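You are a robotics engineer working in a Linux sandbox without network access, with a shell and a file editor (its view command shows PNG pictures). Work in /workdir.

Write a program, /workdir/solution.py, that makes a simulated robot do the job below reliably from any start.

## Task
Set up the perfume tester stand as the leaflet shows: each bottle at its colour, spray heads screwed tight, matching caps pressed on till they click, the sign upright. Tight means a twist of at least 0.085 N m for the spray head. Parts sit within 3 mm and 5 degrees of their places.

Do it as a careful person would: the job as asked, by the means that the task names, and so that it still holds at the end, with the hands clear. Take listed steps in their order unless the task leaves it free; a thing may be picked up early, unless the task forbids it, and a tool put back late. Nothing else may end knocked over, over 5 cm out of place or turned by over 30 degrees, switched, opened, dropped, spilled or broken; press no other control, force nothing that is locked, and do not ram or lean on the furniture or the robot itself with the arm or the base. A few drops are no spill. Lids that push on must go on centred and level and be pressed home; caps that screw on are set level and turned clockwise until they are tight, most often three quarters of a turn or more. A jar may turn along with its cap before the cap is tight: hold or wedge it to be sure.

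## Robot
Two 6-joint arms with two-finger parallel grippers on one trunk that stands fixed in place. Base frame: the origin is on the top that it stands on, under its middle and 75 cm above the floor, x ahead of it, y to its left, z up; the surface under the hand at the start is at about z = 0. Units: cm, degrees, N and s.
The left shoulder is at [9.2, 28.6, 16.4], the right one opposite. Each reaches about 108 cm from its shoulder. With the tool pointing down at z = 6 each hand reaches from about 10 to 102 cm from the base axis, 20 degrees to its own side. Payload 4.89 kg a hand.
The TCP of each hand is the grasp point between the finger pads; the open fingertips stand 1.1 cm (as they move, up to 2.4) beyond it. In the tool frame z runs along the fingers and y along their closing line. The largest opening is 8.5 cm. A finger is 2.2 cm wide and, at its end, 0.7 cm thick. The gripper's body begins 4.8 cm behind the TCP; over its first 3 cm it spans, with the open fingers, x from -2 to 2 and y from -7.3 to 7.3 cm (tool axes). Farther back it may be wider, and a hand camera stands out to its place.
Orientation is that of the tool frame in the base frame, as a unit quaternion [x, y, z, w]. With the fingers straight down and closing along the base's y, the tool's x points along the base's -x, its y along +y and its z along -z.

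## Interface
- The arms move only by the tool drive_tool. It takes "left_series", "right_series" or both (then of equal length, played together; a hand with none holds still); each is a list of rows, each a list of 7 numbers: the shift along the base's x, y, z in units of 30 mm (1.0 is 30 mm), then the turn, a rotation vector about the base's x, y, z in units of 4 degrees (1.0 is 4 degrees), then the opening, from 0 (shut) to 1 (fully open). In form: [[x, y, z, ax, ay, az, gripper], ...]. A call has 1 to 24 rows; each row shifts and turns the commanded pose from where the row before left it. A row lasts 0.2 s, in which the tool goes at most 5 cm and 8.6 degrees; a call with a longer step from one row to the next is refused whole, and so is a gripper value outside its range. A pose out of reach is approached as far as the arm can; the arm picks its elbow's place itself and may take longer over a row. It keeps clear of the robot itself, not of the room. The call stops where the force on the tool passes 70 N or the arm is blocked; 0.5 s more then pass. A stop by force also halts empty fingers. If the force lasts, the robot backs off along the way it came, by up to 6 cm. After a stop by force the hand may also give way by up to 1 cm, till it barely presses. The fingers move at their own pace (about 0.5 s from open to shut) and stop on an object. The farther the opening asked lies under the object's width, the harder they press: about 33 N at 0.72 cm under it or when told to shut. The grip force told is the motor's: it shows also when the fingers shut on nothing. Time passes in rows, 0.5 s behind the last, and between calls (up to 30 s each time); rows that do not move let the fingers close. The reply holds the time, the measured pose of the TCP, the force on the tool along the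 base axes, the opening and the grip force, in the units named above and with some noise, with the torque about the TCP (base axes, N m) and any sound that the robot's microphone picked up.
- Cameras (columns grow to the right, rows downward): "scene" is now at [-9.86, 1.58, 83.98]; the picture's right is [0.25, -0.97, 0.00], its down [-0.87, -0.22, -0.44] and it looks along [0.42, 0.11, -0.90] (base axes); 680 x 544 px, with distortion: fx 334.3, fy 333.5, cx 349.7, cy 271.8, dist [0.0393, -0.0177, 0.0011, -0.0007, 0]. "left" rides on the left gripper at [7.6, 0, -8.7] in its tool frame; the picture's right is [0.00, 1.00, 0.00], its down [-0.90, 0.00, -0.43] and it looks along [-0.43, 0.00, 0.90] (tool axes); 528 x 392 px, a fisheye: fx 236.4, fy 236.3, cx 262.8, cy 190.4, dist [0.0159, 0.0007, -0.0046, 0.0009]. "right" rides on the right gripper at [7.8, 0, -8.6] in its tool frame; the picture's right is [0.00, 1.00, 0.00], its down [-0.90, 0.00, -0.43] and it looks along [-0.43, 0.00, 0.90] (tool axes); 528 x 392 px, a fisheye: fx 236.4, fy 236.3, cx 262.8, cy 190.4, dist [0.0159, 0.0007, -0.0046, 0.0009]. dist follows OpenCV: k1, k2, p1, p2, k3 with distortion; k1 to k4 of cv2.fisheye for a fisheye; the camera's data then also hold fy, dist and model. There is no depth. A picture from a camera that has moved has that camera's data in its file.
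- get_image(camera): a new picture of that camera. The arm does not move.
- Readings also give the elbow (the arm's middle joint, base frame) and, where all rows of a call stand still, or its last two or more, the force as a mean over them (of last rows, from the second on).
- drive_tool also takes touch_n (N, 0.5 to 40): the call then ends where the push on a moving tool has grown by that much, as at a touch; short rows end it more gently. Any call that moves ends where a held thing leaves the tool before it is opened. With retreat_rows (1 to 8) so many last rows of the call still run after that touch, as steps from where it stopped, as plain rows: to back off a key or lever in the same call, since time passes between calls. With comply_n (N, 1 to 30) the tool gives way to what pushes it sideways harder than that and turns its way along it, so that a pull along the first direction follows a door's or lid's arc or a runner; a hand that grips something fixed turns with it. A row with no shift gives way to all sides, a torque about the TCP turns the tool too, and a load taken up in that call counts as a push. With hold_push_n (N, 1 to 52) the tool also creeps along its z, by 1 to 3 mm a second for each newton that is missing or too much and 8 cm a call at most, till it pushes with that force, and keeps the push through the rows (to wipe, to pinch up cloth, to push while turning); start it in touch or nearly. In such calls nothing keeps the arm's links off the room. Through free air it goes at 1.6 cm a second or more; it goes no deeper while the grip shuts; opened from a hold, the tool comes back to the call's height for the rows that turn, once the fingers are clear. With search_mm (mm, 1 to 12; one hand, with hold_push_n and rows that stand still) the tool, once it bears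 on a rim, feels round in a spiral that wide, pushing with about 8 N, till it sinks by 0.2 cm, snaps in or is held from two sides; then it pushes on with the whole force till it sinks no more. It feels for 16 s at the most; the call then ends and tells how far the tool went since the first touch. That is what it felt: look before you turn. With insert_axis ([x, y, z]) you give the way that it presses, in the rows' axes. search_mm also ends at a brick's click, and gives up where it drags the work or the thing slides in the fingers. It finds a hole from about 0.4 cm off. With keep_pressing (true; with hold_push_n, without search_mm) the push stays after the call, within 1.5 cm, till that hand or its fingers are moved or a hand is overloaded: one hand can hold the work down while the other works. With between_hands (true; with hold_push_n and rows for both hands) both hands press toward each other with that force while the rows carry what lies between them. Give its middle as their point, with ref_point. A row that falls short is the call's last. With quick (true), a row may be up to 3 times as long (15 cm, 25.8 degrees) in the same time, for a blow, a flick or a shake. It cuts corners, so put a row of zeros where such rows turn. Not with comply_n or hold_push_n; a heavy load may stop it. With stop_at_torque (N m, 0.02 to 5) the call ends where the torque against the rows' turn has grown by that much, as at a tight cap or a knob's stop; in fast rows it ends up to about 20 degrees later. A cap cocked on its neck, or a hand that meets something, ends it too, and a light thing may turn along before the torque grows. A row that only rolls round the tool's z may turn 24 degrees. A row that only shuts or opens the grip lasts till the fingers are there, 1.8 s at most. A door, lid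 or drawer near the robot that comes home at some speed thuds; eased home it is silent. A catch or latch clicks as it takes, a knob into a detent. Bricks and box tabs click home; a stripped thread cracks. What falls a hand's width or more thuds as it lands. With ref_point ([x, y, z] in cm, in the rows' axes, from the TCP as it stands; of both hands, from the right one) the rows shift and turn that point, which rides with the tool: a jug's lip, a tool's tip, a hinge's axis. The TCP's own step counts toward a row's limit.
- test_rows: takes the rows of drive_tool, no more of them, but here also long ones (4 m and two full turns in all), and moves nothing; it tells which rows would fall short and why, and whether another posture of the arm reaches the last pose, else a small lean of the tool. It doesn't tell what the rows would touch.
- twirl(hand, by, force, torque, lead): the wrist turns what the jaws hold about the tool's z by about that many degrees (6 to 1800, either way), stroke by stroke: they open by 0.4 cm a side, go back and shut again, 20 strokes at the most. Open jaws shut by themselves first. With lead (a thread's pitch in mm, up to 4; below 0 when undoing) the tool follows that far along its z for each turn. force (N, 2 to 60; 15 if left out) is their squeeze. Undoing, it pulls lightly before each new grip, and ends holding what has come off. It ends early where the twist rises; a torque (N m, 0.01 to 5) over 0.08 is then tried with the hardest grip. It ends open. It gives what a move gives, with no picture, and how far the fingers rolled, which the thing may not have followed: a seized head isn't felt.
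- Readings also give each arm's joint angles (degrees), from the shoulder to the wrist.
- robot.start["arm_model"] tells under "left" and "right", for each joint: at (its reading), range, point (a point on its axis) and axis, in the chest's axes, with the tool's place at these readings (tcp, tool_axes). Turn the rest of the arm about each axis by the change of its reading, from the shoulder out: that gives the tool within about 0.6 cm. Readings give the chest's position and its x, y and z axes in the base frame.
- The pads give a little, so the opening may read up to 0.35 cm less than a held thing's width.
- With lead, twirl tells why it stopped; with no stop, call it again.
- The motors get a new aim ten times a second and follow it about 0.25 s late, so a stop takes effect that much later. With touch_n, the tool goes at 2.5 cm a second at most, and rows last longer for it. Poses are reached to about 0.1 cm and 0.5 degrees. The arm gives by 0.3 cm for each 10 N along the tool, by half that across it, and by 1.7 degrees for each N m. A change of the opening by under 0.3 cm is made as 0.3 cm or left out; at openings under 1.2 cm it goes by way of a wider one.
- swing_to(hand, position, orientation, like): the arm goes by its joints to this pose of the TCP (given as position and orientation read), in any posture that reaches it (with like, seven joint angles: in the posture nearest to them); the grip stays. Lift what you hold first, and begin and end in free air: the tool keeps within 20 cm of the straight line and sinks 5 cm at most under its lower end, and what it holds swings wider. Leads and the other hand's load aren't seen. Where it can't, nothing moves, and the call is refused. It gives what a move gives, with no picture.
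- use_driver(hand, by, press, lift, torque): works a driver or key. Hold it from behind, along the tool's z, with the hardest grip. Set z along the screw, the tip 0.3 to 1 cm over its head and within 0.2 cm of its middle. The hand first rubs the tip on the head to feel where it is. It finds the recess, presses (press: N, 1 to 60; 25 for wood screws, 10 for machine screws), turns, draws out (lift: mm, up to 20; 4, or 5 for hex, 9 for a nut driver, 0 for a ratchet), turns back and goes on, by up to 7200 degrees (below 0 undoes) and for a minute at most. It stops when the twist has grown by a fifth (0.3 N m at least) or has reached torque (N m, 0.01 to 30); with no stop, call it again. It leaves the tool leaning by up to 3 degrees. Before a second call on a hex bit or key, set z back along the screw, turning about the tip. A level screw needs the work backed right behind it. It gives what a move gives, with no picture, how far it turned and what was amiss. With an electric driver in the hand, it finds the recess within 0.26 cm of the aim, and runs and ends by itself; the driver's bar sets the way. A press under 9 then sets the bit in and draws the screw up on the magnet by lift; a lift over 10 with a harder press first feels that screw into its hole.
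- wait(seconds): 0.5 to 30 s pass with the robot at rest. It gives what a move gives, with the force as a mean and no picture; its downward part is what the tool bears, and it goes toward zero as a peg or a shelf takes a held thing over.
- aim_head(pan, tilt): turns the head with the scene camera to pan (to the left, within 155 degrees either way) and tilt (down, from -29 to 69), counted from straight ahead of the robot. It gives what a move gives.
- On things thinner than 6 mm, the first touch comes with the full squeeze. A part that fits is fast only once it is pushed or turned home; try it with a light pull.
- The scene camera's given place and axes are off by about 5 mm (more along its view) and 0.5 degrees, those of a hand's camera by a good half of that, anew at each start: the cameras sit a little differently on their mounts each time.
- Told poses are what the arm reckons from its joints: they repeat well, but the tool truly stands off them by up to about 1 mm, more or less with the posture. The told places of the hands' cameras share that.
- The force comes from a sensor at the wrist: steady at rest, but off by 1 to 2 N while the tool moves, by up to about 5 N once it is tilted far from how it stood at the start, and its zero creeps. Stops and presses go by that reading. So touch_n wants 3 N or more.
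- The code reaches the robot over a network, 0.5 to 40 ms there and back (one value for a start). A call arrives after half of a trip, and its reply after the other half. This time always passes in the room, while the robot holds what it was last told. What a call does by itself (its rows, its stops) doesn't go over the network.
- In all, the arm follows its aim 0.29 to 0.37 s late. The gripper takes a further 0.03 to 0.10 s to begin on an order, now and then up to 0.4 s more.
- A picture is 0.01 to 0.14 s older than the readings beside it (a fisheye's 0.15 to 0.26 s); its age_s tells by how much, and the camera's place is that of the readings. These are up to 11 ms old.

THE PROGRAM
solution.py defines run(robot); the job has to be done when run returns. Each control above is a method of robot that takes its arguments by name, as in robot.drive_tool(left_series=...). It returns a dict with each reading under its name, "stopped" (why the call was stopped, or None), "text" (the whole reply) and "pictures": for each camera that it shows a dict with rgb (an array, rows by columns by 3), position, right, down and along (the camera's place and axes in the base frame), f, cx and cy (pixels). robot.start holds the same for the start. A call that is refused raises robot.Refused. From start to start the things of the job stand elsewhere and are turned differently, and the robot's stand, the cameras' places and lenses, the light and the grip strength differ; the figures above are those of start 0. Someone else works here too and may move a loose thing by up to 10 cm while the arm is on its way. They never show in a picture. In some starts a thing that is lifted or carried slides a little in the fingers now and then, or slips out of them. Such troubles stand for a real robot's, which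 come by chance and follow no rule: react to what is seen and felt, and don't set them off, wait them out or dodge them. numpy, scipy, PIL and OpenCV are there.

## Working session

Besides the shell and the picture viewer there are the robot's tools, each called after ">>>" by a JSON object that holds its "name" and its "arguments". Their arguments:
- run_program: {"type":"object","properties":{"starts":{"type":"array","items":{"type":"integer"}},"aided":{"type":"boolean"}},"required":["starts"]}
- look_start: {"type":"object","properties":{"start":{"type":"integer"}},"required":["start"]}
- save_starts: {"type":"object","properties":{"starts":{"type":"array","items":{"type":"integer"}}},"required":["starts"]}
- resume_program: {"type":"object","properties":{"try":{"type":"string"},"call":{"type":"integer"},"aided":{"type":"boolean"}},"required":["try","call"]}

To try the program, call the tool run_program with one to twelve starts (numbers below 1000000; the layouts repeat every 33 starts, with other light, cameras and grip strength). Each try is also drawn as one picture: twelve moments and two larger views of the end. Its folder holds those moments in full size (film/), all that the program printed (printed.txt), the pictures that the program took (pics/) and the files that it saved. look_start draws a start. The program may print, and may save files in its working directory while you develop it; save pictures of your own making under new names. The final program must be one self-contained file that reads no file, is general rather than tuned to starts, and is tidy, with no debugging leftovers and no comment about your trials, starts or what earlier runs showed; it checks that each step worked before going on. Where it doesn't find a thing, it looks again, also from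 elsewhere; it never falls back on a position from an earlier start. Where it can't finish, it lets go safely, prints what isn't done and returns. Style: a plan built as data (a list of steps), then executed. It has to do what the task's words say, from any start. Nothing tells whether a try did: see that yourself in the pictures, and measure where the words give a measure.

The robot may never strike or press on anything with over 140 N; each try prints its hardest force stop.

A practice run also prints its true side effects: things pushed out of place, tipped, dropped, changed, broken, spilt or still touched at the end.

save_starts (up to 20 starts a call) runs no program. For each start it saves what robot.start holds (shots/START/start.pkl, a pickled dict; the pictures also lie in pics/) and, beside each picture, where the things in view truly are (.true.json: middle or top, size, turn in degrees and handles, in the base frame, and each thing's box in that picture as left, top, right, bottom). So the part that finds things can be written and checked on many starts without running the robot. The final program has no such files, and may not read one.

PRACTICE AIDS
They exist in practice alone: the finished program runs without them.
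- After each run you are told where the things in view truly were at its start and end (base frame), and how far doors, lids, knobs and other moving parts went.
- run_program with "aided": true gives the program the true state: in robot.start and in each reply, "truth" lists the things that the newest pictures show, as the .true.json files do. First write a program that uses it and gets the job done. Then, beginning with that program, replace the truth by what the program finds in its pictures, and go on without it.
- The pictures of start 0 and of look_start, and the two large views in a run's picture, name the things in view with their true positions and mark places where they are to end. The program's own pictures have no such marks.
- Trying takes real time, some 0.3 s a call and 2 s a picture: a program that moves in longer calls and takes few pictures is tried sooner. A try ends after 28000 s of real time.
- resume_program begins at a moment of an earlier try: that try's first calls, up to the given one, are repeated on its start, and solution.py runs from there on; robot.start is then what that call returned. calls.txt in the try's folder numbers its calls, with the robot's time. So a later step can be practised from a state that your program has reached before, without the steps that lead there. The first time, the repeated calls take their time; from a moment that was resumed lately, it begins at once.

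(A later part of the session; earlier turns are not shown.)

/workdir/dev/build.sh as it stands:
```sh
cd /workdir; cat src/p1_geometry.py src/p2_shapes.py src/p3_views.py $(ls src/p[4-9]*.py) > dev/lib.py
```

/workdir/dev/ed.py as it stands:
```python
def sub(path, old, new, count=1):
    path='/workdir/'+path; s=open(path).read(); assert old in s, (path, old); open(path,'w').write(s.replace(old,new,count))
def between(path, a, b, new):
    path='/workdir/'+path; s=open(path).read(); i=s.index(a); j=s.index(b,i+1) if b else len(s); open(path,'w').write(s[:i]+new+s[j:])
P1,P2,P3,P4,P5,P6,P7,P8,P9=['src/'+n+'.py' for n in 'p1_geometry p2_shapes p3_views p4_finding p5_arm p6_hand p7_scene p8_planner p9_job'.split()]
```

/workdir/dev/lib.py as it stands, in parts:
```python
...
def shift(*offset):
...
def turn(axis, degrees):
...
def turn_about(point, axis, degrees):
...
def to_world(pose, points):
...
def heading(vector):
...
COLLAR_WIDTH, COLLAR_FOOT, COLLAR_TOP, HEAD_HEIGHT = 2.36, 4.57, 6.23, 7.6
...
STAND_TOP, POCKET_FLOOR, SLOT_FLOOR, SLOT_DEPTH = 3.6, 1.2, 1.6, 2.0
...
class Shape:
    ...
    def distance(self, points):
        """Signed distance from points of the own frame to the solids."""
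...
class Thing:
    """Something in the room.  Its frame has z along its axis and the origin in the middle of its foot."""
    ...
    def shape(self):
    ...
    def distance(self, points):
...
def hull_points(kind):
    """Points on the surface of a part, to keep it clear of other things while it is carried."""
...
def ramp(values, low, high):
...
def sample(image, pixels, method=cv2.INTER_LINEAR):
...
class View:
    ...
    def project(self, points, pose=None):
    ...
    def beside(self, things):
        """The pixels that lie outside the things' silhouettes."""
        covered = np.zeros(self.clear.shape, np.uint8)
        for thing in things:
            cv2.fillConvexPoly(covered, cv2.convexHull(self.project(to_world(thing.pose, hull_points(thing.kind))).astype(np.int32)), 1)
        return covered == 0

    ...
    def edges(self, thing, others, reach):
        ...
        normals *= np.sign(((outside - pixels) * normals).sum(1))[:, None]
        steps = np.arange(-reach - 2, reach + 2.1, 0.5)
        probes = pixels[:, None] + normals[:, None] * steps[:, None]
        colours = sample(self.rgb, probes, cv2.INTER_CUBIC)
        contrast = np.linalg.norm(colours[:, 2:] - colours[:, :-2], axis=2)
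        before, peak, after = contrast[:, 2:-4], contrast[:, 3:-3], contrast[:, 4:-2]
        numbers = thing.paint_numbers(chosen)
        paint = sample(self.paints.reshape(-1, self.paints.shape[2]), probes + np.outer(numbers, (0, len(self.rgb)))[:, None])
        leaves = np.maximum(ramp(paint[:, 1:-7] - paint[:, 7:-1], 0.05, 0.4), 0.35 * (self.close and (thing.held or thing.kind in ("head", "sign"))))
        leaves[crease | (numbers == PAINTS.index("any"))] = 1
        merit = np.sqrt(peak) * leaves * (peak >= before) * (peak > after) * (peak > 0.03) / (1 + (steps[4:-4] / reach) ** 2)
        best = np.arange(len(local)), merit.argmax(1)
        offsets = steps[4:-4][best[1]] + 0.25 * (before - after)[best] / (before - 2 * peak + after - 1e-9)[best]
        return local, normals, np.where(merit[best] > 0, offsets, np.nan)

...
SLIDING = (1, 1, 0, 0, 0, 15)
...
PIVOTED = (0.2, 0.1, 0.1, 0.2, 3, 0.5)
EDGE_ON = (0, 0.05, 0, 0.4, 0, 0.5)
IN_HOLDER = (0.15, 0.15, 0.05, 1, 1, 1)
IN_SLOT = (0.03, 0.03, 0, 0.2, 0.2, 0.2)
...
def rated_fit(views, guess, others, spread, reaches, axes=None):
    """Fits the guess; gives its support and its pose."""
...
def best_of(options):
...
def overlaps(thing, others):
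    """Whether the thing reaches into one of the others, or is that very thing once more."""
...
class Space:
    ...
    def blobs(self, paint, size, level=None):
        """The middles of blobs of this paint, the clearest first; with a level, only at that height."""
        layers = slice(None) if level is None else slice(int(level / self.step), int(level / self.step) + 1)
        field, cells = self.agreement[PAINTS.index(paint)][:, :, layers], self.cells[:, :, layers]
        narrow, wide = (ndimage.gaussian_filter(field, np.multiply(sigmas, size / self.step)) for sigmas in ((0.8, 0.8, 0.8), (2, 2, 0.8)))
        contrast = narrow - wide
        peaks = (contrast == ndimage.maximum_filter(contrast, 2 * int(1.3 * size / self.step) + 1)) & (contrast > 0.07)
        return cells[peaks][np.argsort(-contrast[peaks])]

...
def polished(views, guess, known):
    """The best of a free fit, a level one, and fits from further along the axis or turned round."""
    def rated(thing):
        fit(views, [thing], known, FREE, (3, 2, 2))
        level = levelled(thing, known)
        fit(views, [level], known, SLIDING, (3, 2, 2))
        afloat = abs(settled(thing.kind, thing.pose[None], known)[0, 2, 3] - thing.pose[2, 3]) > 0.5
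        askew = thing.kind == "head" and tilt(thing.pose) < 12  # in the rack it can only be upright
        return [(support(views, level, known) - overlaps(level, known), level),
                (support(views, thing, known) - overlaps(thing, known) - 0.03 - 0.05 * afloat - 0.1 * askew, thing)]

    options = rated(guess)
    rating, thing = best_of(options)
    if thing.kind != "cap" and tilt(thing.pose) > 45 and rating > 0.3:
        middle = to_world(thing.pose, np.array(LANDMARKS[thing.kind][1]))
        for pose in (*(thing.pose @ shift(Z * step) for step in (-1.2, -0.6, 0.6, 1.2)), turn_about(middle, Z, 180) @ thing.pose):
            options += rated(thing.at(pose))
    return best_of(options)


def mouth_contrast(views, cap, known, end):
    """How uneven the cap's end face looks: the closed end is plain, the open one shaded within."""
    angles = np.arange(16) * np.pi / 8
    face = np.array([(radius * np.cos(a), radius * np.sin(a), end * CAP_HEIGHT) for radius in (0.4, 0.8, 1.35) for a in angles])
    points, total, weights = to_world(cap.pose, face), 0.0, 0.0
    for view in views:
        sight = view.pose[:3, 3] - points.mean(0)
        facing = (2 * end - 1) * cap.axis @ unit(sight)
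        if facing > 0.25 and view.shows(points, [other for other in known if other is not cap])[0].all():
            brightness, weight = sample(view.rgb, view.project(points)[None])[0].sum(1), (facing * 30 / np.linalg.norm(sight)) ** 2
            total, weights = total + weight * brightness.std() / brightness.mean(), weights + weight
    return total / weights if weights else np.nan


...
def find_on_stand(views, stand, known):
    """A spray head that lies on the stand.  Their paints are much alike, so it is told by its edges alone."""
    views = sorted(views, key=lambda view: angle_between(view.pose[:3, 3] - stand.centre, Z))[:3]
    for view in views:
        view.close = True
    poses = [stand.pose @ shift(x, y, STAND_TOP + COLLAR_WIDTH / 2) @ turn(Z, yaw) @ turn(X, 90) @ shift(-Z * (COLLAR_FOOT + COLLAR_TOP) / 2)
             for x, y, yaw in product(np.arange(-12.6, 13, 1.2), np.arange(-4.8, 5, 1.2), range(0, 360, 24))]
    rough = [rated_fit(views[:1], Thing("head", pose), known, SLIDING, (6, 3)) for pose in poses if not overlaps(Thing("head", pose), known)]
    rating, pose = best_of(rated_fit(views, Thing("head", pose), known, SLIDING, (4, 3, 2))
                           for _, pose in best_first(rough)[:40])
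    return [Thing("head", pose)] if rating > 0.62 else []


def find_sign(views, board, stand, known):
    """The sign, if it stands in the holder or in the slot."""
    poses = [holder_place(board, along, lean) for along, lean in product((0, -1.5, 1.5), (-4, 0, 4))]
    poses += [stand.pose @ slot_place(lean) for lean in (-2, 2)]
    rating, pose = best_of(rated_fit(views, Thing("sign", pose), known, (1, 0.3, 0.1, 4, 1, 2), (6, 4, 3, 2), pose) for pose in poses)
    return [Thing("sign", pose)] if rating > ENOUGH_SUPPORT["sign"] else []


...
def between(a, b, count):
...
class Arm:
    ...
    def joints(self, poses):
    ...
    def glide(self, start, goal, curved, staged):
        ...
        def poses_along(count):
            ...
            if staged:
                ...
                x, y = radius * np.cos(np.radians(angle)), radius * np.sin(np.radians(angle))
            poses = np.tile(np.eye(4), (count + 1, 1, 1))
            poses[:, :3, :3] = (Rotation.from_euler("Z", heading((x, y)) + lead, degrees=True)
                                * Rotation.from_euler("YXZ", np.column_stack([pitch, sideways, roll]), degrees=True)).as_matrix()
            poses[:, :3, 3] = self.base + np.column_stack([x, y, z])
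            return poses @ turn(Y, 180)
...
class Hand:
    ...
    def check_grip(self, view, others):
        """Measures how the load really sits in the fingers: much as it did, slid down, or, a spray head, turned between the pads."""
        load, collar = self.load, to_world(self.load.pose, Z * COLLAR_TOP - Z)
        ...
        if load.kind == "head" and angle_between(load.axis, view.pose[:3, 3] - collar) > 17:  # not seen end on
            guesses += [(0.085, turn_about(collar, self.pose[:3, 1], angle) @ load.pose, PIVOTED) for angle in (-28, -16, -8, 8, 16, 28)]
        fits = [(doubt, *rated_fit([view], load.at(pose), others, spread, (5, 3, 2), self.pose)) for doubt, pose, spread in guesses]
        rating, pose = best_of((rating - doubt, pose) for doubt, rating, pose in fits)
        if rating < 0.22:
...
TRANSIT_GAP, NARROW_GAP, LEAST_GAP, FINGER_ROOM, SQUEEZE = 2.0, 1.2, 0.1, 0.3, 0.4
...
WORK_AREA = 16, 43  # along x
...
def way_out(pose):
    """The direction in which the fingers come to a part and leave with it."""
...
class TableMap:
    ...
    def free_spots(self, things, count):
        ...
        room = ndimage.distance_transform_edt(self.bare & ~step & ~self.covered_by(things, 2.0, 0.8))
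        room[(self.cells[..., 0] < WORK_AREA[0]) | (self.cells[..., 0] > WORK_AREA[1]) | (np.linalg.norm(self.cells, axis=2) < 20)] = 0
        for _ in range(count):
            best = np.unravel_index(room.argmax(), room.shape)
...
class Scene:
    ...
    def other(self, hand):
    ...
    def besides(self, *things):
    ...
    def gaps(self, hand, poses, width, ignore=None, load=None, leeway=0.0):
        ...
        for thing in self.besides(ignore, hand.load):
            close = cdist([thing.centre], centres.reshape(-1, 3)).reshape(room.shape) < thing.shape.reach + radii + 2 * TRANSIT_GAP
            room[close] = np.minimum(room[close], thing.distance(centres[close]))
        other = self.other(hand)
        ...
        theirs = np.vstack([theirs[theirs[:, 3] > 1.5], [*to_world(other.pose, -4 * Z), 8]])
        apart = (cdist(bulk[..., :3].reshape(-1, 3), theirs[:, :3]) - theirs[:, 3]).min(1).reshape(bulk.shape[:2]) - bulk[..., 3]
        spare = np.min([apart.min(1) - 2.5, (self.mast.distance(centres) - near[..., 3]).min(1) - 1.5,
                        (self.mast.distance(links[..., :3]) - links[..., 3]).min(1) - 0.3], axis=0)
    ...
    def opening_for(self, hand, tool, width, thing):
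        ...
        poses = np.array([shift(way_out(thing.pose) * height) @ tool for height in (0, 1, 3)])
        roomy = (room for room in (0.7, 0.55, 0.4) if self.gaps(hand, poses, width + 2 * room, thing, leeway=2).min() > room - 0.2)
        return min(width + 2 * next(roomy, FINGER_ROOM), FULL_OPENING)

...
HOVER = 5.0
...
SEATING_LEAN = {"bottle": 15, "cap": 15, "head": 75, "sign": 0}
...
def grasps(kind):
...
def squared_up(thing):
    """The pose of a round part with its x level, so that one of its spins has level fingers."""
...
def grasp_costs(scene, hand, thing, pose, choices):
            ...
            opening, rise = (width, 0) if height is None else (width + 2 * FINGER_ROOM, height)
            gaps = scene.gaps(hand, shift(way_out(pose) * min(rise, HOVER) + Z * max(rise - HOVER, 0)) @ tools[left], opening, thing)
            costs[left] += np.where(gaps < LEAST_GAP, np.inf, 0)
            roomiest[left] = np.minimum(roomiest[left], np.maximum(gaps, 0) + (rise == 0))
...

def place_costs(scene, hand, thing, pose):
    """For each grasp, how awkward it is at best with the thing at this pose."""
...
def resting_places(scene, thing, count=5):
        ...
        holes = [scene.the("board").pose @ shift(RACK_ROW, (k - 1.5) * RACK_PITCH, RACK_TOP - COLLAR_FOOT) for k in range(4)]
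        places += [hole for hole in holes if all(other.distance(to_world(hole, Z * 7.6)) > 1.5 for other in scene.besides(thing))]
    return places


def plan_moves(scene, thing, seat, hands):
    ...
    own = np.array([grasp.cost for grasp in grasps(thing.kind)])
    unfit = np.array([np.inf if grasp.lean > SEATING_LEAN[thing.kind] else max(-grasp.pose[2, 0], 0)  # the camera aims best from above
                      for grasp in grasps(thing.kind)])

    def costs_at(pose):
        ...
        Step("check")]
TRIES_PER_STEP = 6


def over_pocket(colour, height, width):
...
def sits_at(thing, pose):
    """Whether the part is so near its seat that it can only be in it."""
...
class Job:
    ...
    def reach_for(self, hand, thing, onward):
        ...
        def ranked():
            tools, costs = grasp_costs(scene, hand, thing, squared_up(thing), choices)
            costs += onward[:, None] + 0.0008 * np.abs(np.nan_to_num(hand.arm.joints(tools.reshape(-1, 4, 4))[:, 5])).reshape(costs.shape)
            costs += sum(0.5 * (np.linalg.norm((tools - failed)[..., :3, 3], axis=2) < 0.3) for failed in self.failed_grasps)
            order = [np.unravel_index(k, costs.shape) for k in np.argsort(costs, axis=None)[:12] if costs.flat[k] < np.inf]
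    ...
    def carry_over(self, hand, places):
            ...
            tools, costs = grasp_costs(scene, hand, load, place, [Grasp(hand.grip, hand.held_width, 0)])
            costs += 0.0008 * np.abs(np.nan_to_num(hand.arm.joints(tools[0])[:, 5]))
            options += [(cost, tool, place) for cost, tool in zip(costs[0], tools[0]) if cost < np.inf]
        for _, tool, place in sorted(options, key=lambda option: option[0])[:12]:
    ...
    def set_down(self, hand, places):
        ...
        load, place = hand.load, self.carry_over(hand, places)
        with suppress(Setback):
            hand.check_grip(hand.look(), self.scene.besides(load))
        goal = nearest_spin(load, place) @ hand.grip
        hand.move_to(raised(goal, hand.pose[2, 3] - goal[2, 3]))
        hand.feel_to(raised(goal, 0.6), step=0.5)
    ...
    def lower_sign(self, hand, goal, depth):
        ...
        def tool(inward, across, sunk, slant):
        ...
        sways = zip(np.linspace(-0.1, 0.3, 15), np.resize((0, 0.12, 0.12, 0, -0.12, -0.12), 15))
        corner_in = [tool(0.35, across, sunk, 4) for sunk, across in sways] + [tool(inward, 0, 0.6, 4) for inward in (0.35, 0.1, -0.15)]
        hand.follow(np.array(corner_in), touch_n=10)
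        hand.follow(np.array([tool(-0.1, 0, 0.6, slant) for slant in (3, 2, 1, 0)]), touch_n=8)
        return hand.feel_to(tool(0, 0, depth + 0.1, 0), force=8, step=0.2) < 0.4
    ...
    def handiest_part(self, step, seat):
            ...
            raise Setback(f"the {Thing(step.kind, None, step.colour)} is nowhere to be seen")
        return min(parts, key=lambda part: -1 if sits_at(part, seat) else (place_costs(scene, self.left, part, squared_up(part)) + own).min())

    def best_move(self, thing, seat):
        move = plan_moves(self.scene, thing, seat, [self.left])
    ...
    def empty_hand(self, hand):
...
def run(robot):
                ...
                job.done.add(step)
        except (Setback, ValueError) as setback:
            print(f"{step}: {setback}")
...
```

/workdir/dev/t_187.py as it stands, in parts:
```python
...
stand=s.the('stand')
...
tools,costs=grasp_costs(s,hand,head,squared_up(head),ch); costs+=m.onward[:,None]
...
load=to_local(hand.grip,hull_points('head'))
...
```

```bash
cd /workdir/dev; python - <<'EOF'
from ed import *
sub(P3,'''            cv2.fillConvexPoly(covered, cv2.convexHull(self.project(to_world(thing.pose, hull_points(thing.kind))).astype(np.int32)), 1)
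''','''            pixels = self.project(to_world(thing.pose, hull_points(thing.kind)))
            cv2.fillConvexPoly(covered, cv2.convexHull(pixels.astype(np.int32)), 1)
''')
sub(P3,'''        leaves = np.maximum(ramp(paint[:, 1:-7] - paint[:, 7:-1], 0.05, 0.4), 0.35 * (self.close and (thing.held or thing.kind in ("head", "sign"))))
''','''        any_edge = self.close and (thing.held or thing.kind in ("head", "sign"))
        leaves = np.maximum(ramp(paint[:, 1:-7] - paint[:, 7:-1], 0.05, 0.4), 0.35 * any_edge)
''')
sub(P4,'''np.multiply(sigmas, size / self.step)) for sigmas in''','''np.multiply(sigmas, size / self.step))
                        for sigmas in''')
sub(P4,'''        for pose in (*(thing.pose @ shift(Z * step) for step in (-1.2, -0.6, 0.6, 1.2)), turn_about(middle, Z, 180) @ thing.pose):
''','''        slid = [thing.pose @ shift(Z * step) for step in (-1.2, -0.6, 0.6, 1.2)]
        for pose in (*slid, turn_about(middle, Z, 180) @ thing.pose):
''')
sub(P4,'''            brightness, weight = sample(view.rgb, view.project(points)[None])[0].sum(1), (facing * 30 / np.linalg.norm(sight)) ** 2
''','''            brightness = sample(view.rgb, view.project(points)[None])[0].sum(1)
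            weight = (facing * 30 / np.linalg.norm(sight)) ** 2
''')
between(P4,'''    poses = [stand.pose @ shift(x, y, STAND_TOP + COLLAR_WIDTH / 2)''','''    rating, pose = best_of(rated_fit(views, Thing("head", pose)''','''    lying = turn(X, 90) @ shift(-Z * (COLLAR_FOOT + COLLAR_TOP) / 2)
    guesses = [Thing("head", stand.pose @ shift(x, y, STAND_TOP + COLLAR_WIDTH / 2) @ turn(Z, yaw) @ lying)
               for x, y, yaw in product(np.arange(-12.6, 13, 1.2), np.arange(-4.8, 5, 1.2), range(0, 360, 24))]
    rough = [rated_fit(views[:1], guess, known, SLIDING, (6, 3)) for guess in guesses if not overlaps(guess, known)]
''')
sub(P4,'''known, (1, 0.3, 0.1, 4, 1, 2), (6, 4, 3, 2), pose) for pose in poses)''','''known, LEANING, (6, 4, 3, 2), pose) for pose in poses)''')
sub(P3,'''IN_HOLDER = ''','''LEANING = (1, 0.3, 0.1, 4, 1, 2)
IN_HOLDER = ''')
sub(P5,'''            poses = np.tile(np.eye(4), (count + 1, 1, 1))
            poses[:, :3, :3] = (Rotation.from_euler("Z", heading((x, y)) + lead, degrees=True)
                                * Rotation.from_euler("YXZ", np.column_stack([pitch, sideways, roll]), degrees=True)).as_matrix()
''','''            poses, wrists = np.tile(np.eye(4), (count + 1, 1, 1)), np.column_stack([pitch, sideways, roll])
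            poses[:, :3, :3] = (Rotation.from_euler("Z", heading((x, y)) + lead, degrees=True)
                                * Rotation.from_euler("YXZ", wrists, degrees=True)).as_matrix()
''')
sub(P6,'''"""Measures how the load really sits in the fingers: much as it did, slid down, or, a spray head, turned between the pads."""''','''"""Measures how the load really sits in the fingers: much as it did, slid down, or turned between the pads."""''')
sub(P6,'''@ load.pose, PIVOTED) for angle in''','''@ load.pose, PIVOTED)
                        for angle in''')
sub(P6,'''(5, 3, 2), self.pose)) for doubt, pose, spread in guesses]''','''(5, 3, 2), self.pose))
                for doubt, pose, spread in guesses]''')
sub(P7,'''        room[(self.cells[..., 0] < WORK_AREA[0]) | (self.cells[..., 0] > WORK_AREA[1]) | (np.linalg.norm(self.cells, axis=2) < 20)] = 0
''','''        ahead = self.cells[..., 0]
        room[(ahead < WORK_AREA[0]) | (ahead > WORK_AREA[1]) | (np.linalg.norm(self.cells, axis=2) < 20)] = 0
''')
sub(P7,'''            close = cdist([thing.centre], centres.reshape(-1, 3)).reshape(room.shape) < thing.shape.reach + radii + 2 * TRANSIT_GAP
''','''            distances = cdist([thing.centre], centres.reshape(-1, 3)).reshape(room.shape)
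            close = distances < thing.shape.reach + radii + 2 * TRANSIT_GAP
''')
sub(P7,'''        apart = (cdist(bulk[..., :3].reshape(-1, 3), theirs[:, :3]) - theirs[:, 3]).min(1).reshape(bulk.shape[:2]) - bulk[..., 3]
        spare = np.min([apart.min(1) - 2.5, (self.mast''','''        apart = (cdist(bulk[..., :3].reshape(-1, 3), theirs[:, :3]) - theirs[:, 3]).min(1).reshape(bulk.shape[:2])
        spare = np.min([(apart - bulk[..., 3]).min(1) - 2.5, (self.mast''')
sub(P7,'''for room in (0.7, 0.55, 0.4) if self.gaps''','''for room in (0.7, 0.55, 0.4)
                 if self.gaps''')
sub(P8,'''            gaps = scene.gaps(hand, shift(way_out(pose) * min(rise, HOVER) + Z * max(rise - HOVER, 0)) @ tools[left], opening, thing)
''','''            lift = shift(way_out(pose) * min(rise, HOVER) + Z * max(rise - HOVER, 0))
            gaps = scene.gaps(hand, lift @ tools[left], opening, thing)
''')
sub(P8,'''        places += [hole for hole in holes if all(other.distance(to_world(hole, Z * 7.6)) > 1.5 for other in scene.besides(thing))]
''','''        places += [hole for hole in holes
                   if all(other.distance(to_world(hole, Z * HEAD_HEIGHT)) > 1.5 for other in scene.besides(thing))]
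''')
sub(P8,'''    unfit = np.array([np.inf if grasp.lean > SEATING_LEAN[thing.kind] else max(-grasp.pose[2, 0], 0)  # the camera aims best from above
                      for grasp in grasps(thing.kind)])
''','''    unfit = np.array([np.inf if grasp.lean > SEATING_LEAN[thing.kind] else max(-grasp.pose[2, 0], 0)
                      for grasp in grasps(thing.kind)])  # the camera aims best from above
''')
sub(P9,'''            costs += onward[:, None] + 0.0008 * np.abs(np.nan_to_num(hand.arm.joints(tools.reshape(-1, 4, 4))[:, 5])).reshape(costs.shape)
''','''            costs += onward[:, None] + roll_costs(hand, tools)
''')
sub(P9,'''            costs += 0.0008 * np.abs(np.nan_to_num(hand.arm.joints(tools[0])[:, 5]))
''','''            costs += roll_costs(hand, tools)
''')
sub(P8,'''def place_costs(''','''def roll_costs(hand, tools):
    """A slight liking for tool poses that roll the wrist little."""
    return 0.0008 * np.abs(np.nan_to_num(hand.arm.joints(tools.reshape(-1, 4, 4))[:, 5])).reshape(tools.shape[:-2])


def place_costs(''')
sub(P9,'''        corner_in = [tool(0.35, across, sunk, 4) for sunk, across in sways] + [tool(inward, 0, 0.6, 4) for inward in (0.35, 0.1, -0.15)]
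''','''        corner_in = [tool(0.35, across, sunk, 4) for sunk, across in sways]
        corner_in += [tool(inward, 0, 0.6, 4) for inward in (0.35, 0.1, -0.15)]
''')
sub(P9,'''        return min(parts, key=lambda part: -1 if sits_at(part, seat) else (place_costs(scene, self.left, part, squared_up(part)) + own).min())
''','''        return min(parts, key=lambda part: -1 if sits_at(part, seat)
                   else (place_costs(scene, self.left, part, squared_up(part)) + own).min())
''')
sub(P9,'''            with suppress(Setback):
                self.empty_hand(hand)
            with suppress(Setback):
                if hand.load''','''            with suppress(*TROUBLES):
                self.empty_hand(hand)
            with suppress(*TROUBLES):
                if hand.load''')
sub(P9,'except (Setback, ValueError) as setback','except TROUBLES as setback')
sub(P9,'''TRIES_PER_STEP = 6
''','''TRIES_PER_STEP = 6
TROUBLES = Setback, ValueError  # the latter where a fit or a pose has no solution
''')
EOF
cd ..; sh dev/build.sh; awk 'length($0)>128' dev/lib.py; cd dev; export OMP_NUM_THREADS=1; python t_187.py 030_start187 59 | tail -5; cd ..; cp dev/lib.py solution.py; cp dev/lib.py dev/final_v1.py; wc solution.py
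```

```text
headroom 7.0
38 1.1 [ 29.17 -20.03  16.71] [ 76.03  35.13  87.25 114.47 149.68 -80.86] 1
     [1.49 4.49 5.87 6.82 7.77 8.72 -inf -inf -inf -inf -inf -inf]
start [ 5.    8.    9.29 10.24 11.19 12.14 13.09 14.04 14.99 15.94 18.38 19.71 20.66 21.61]
cost 4.020255564293926 False [19.69 -8.31  1.18]
 1934 11716 99086 solution.py
```

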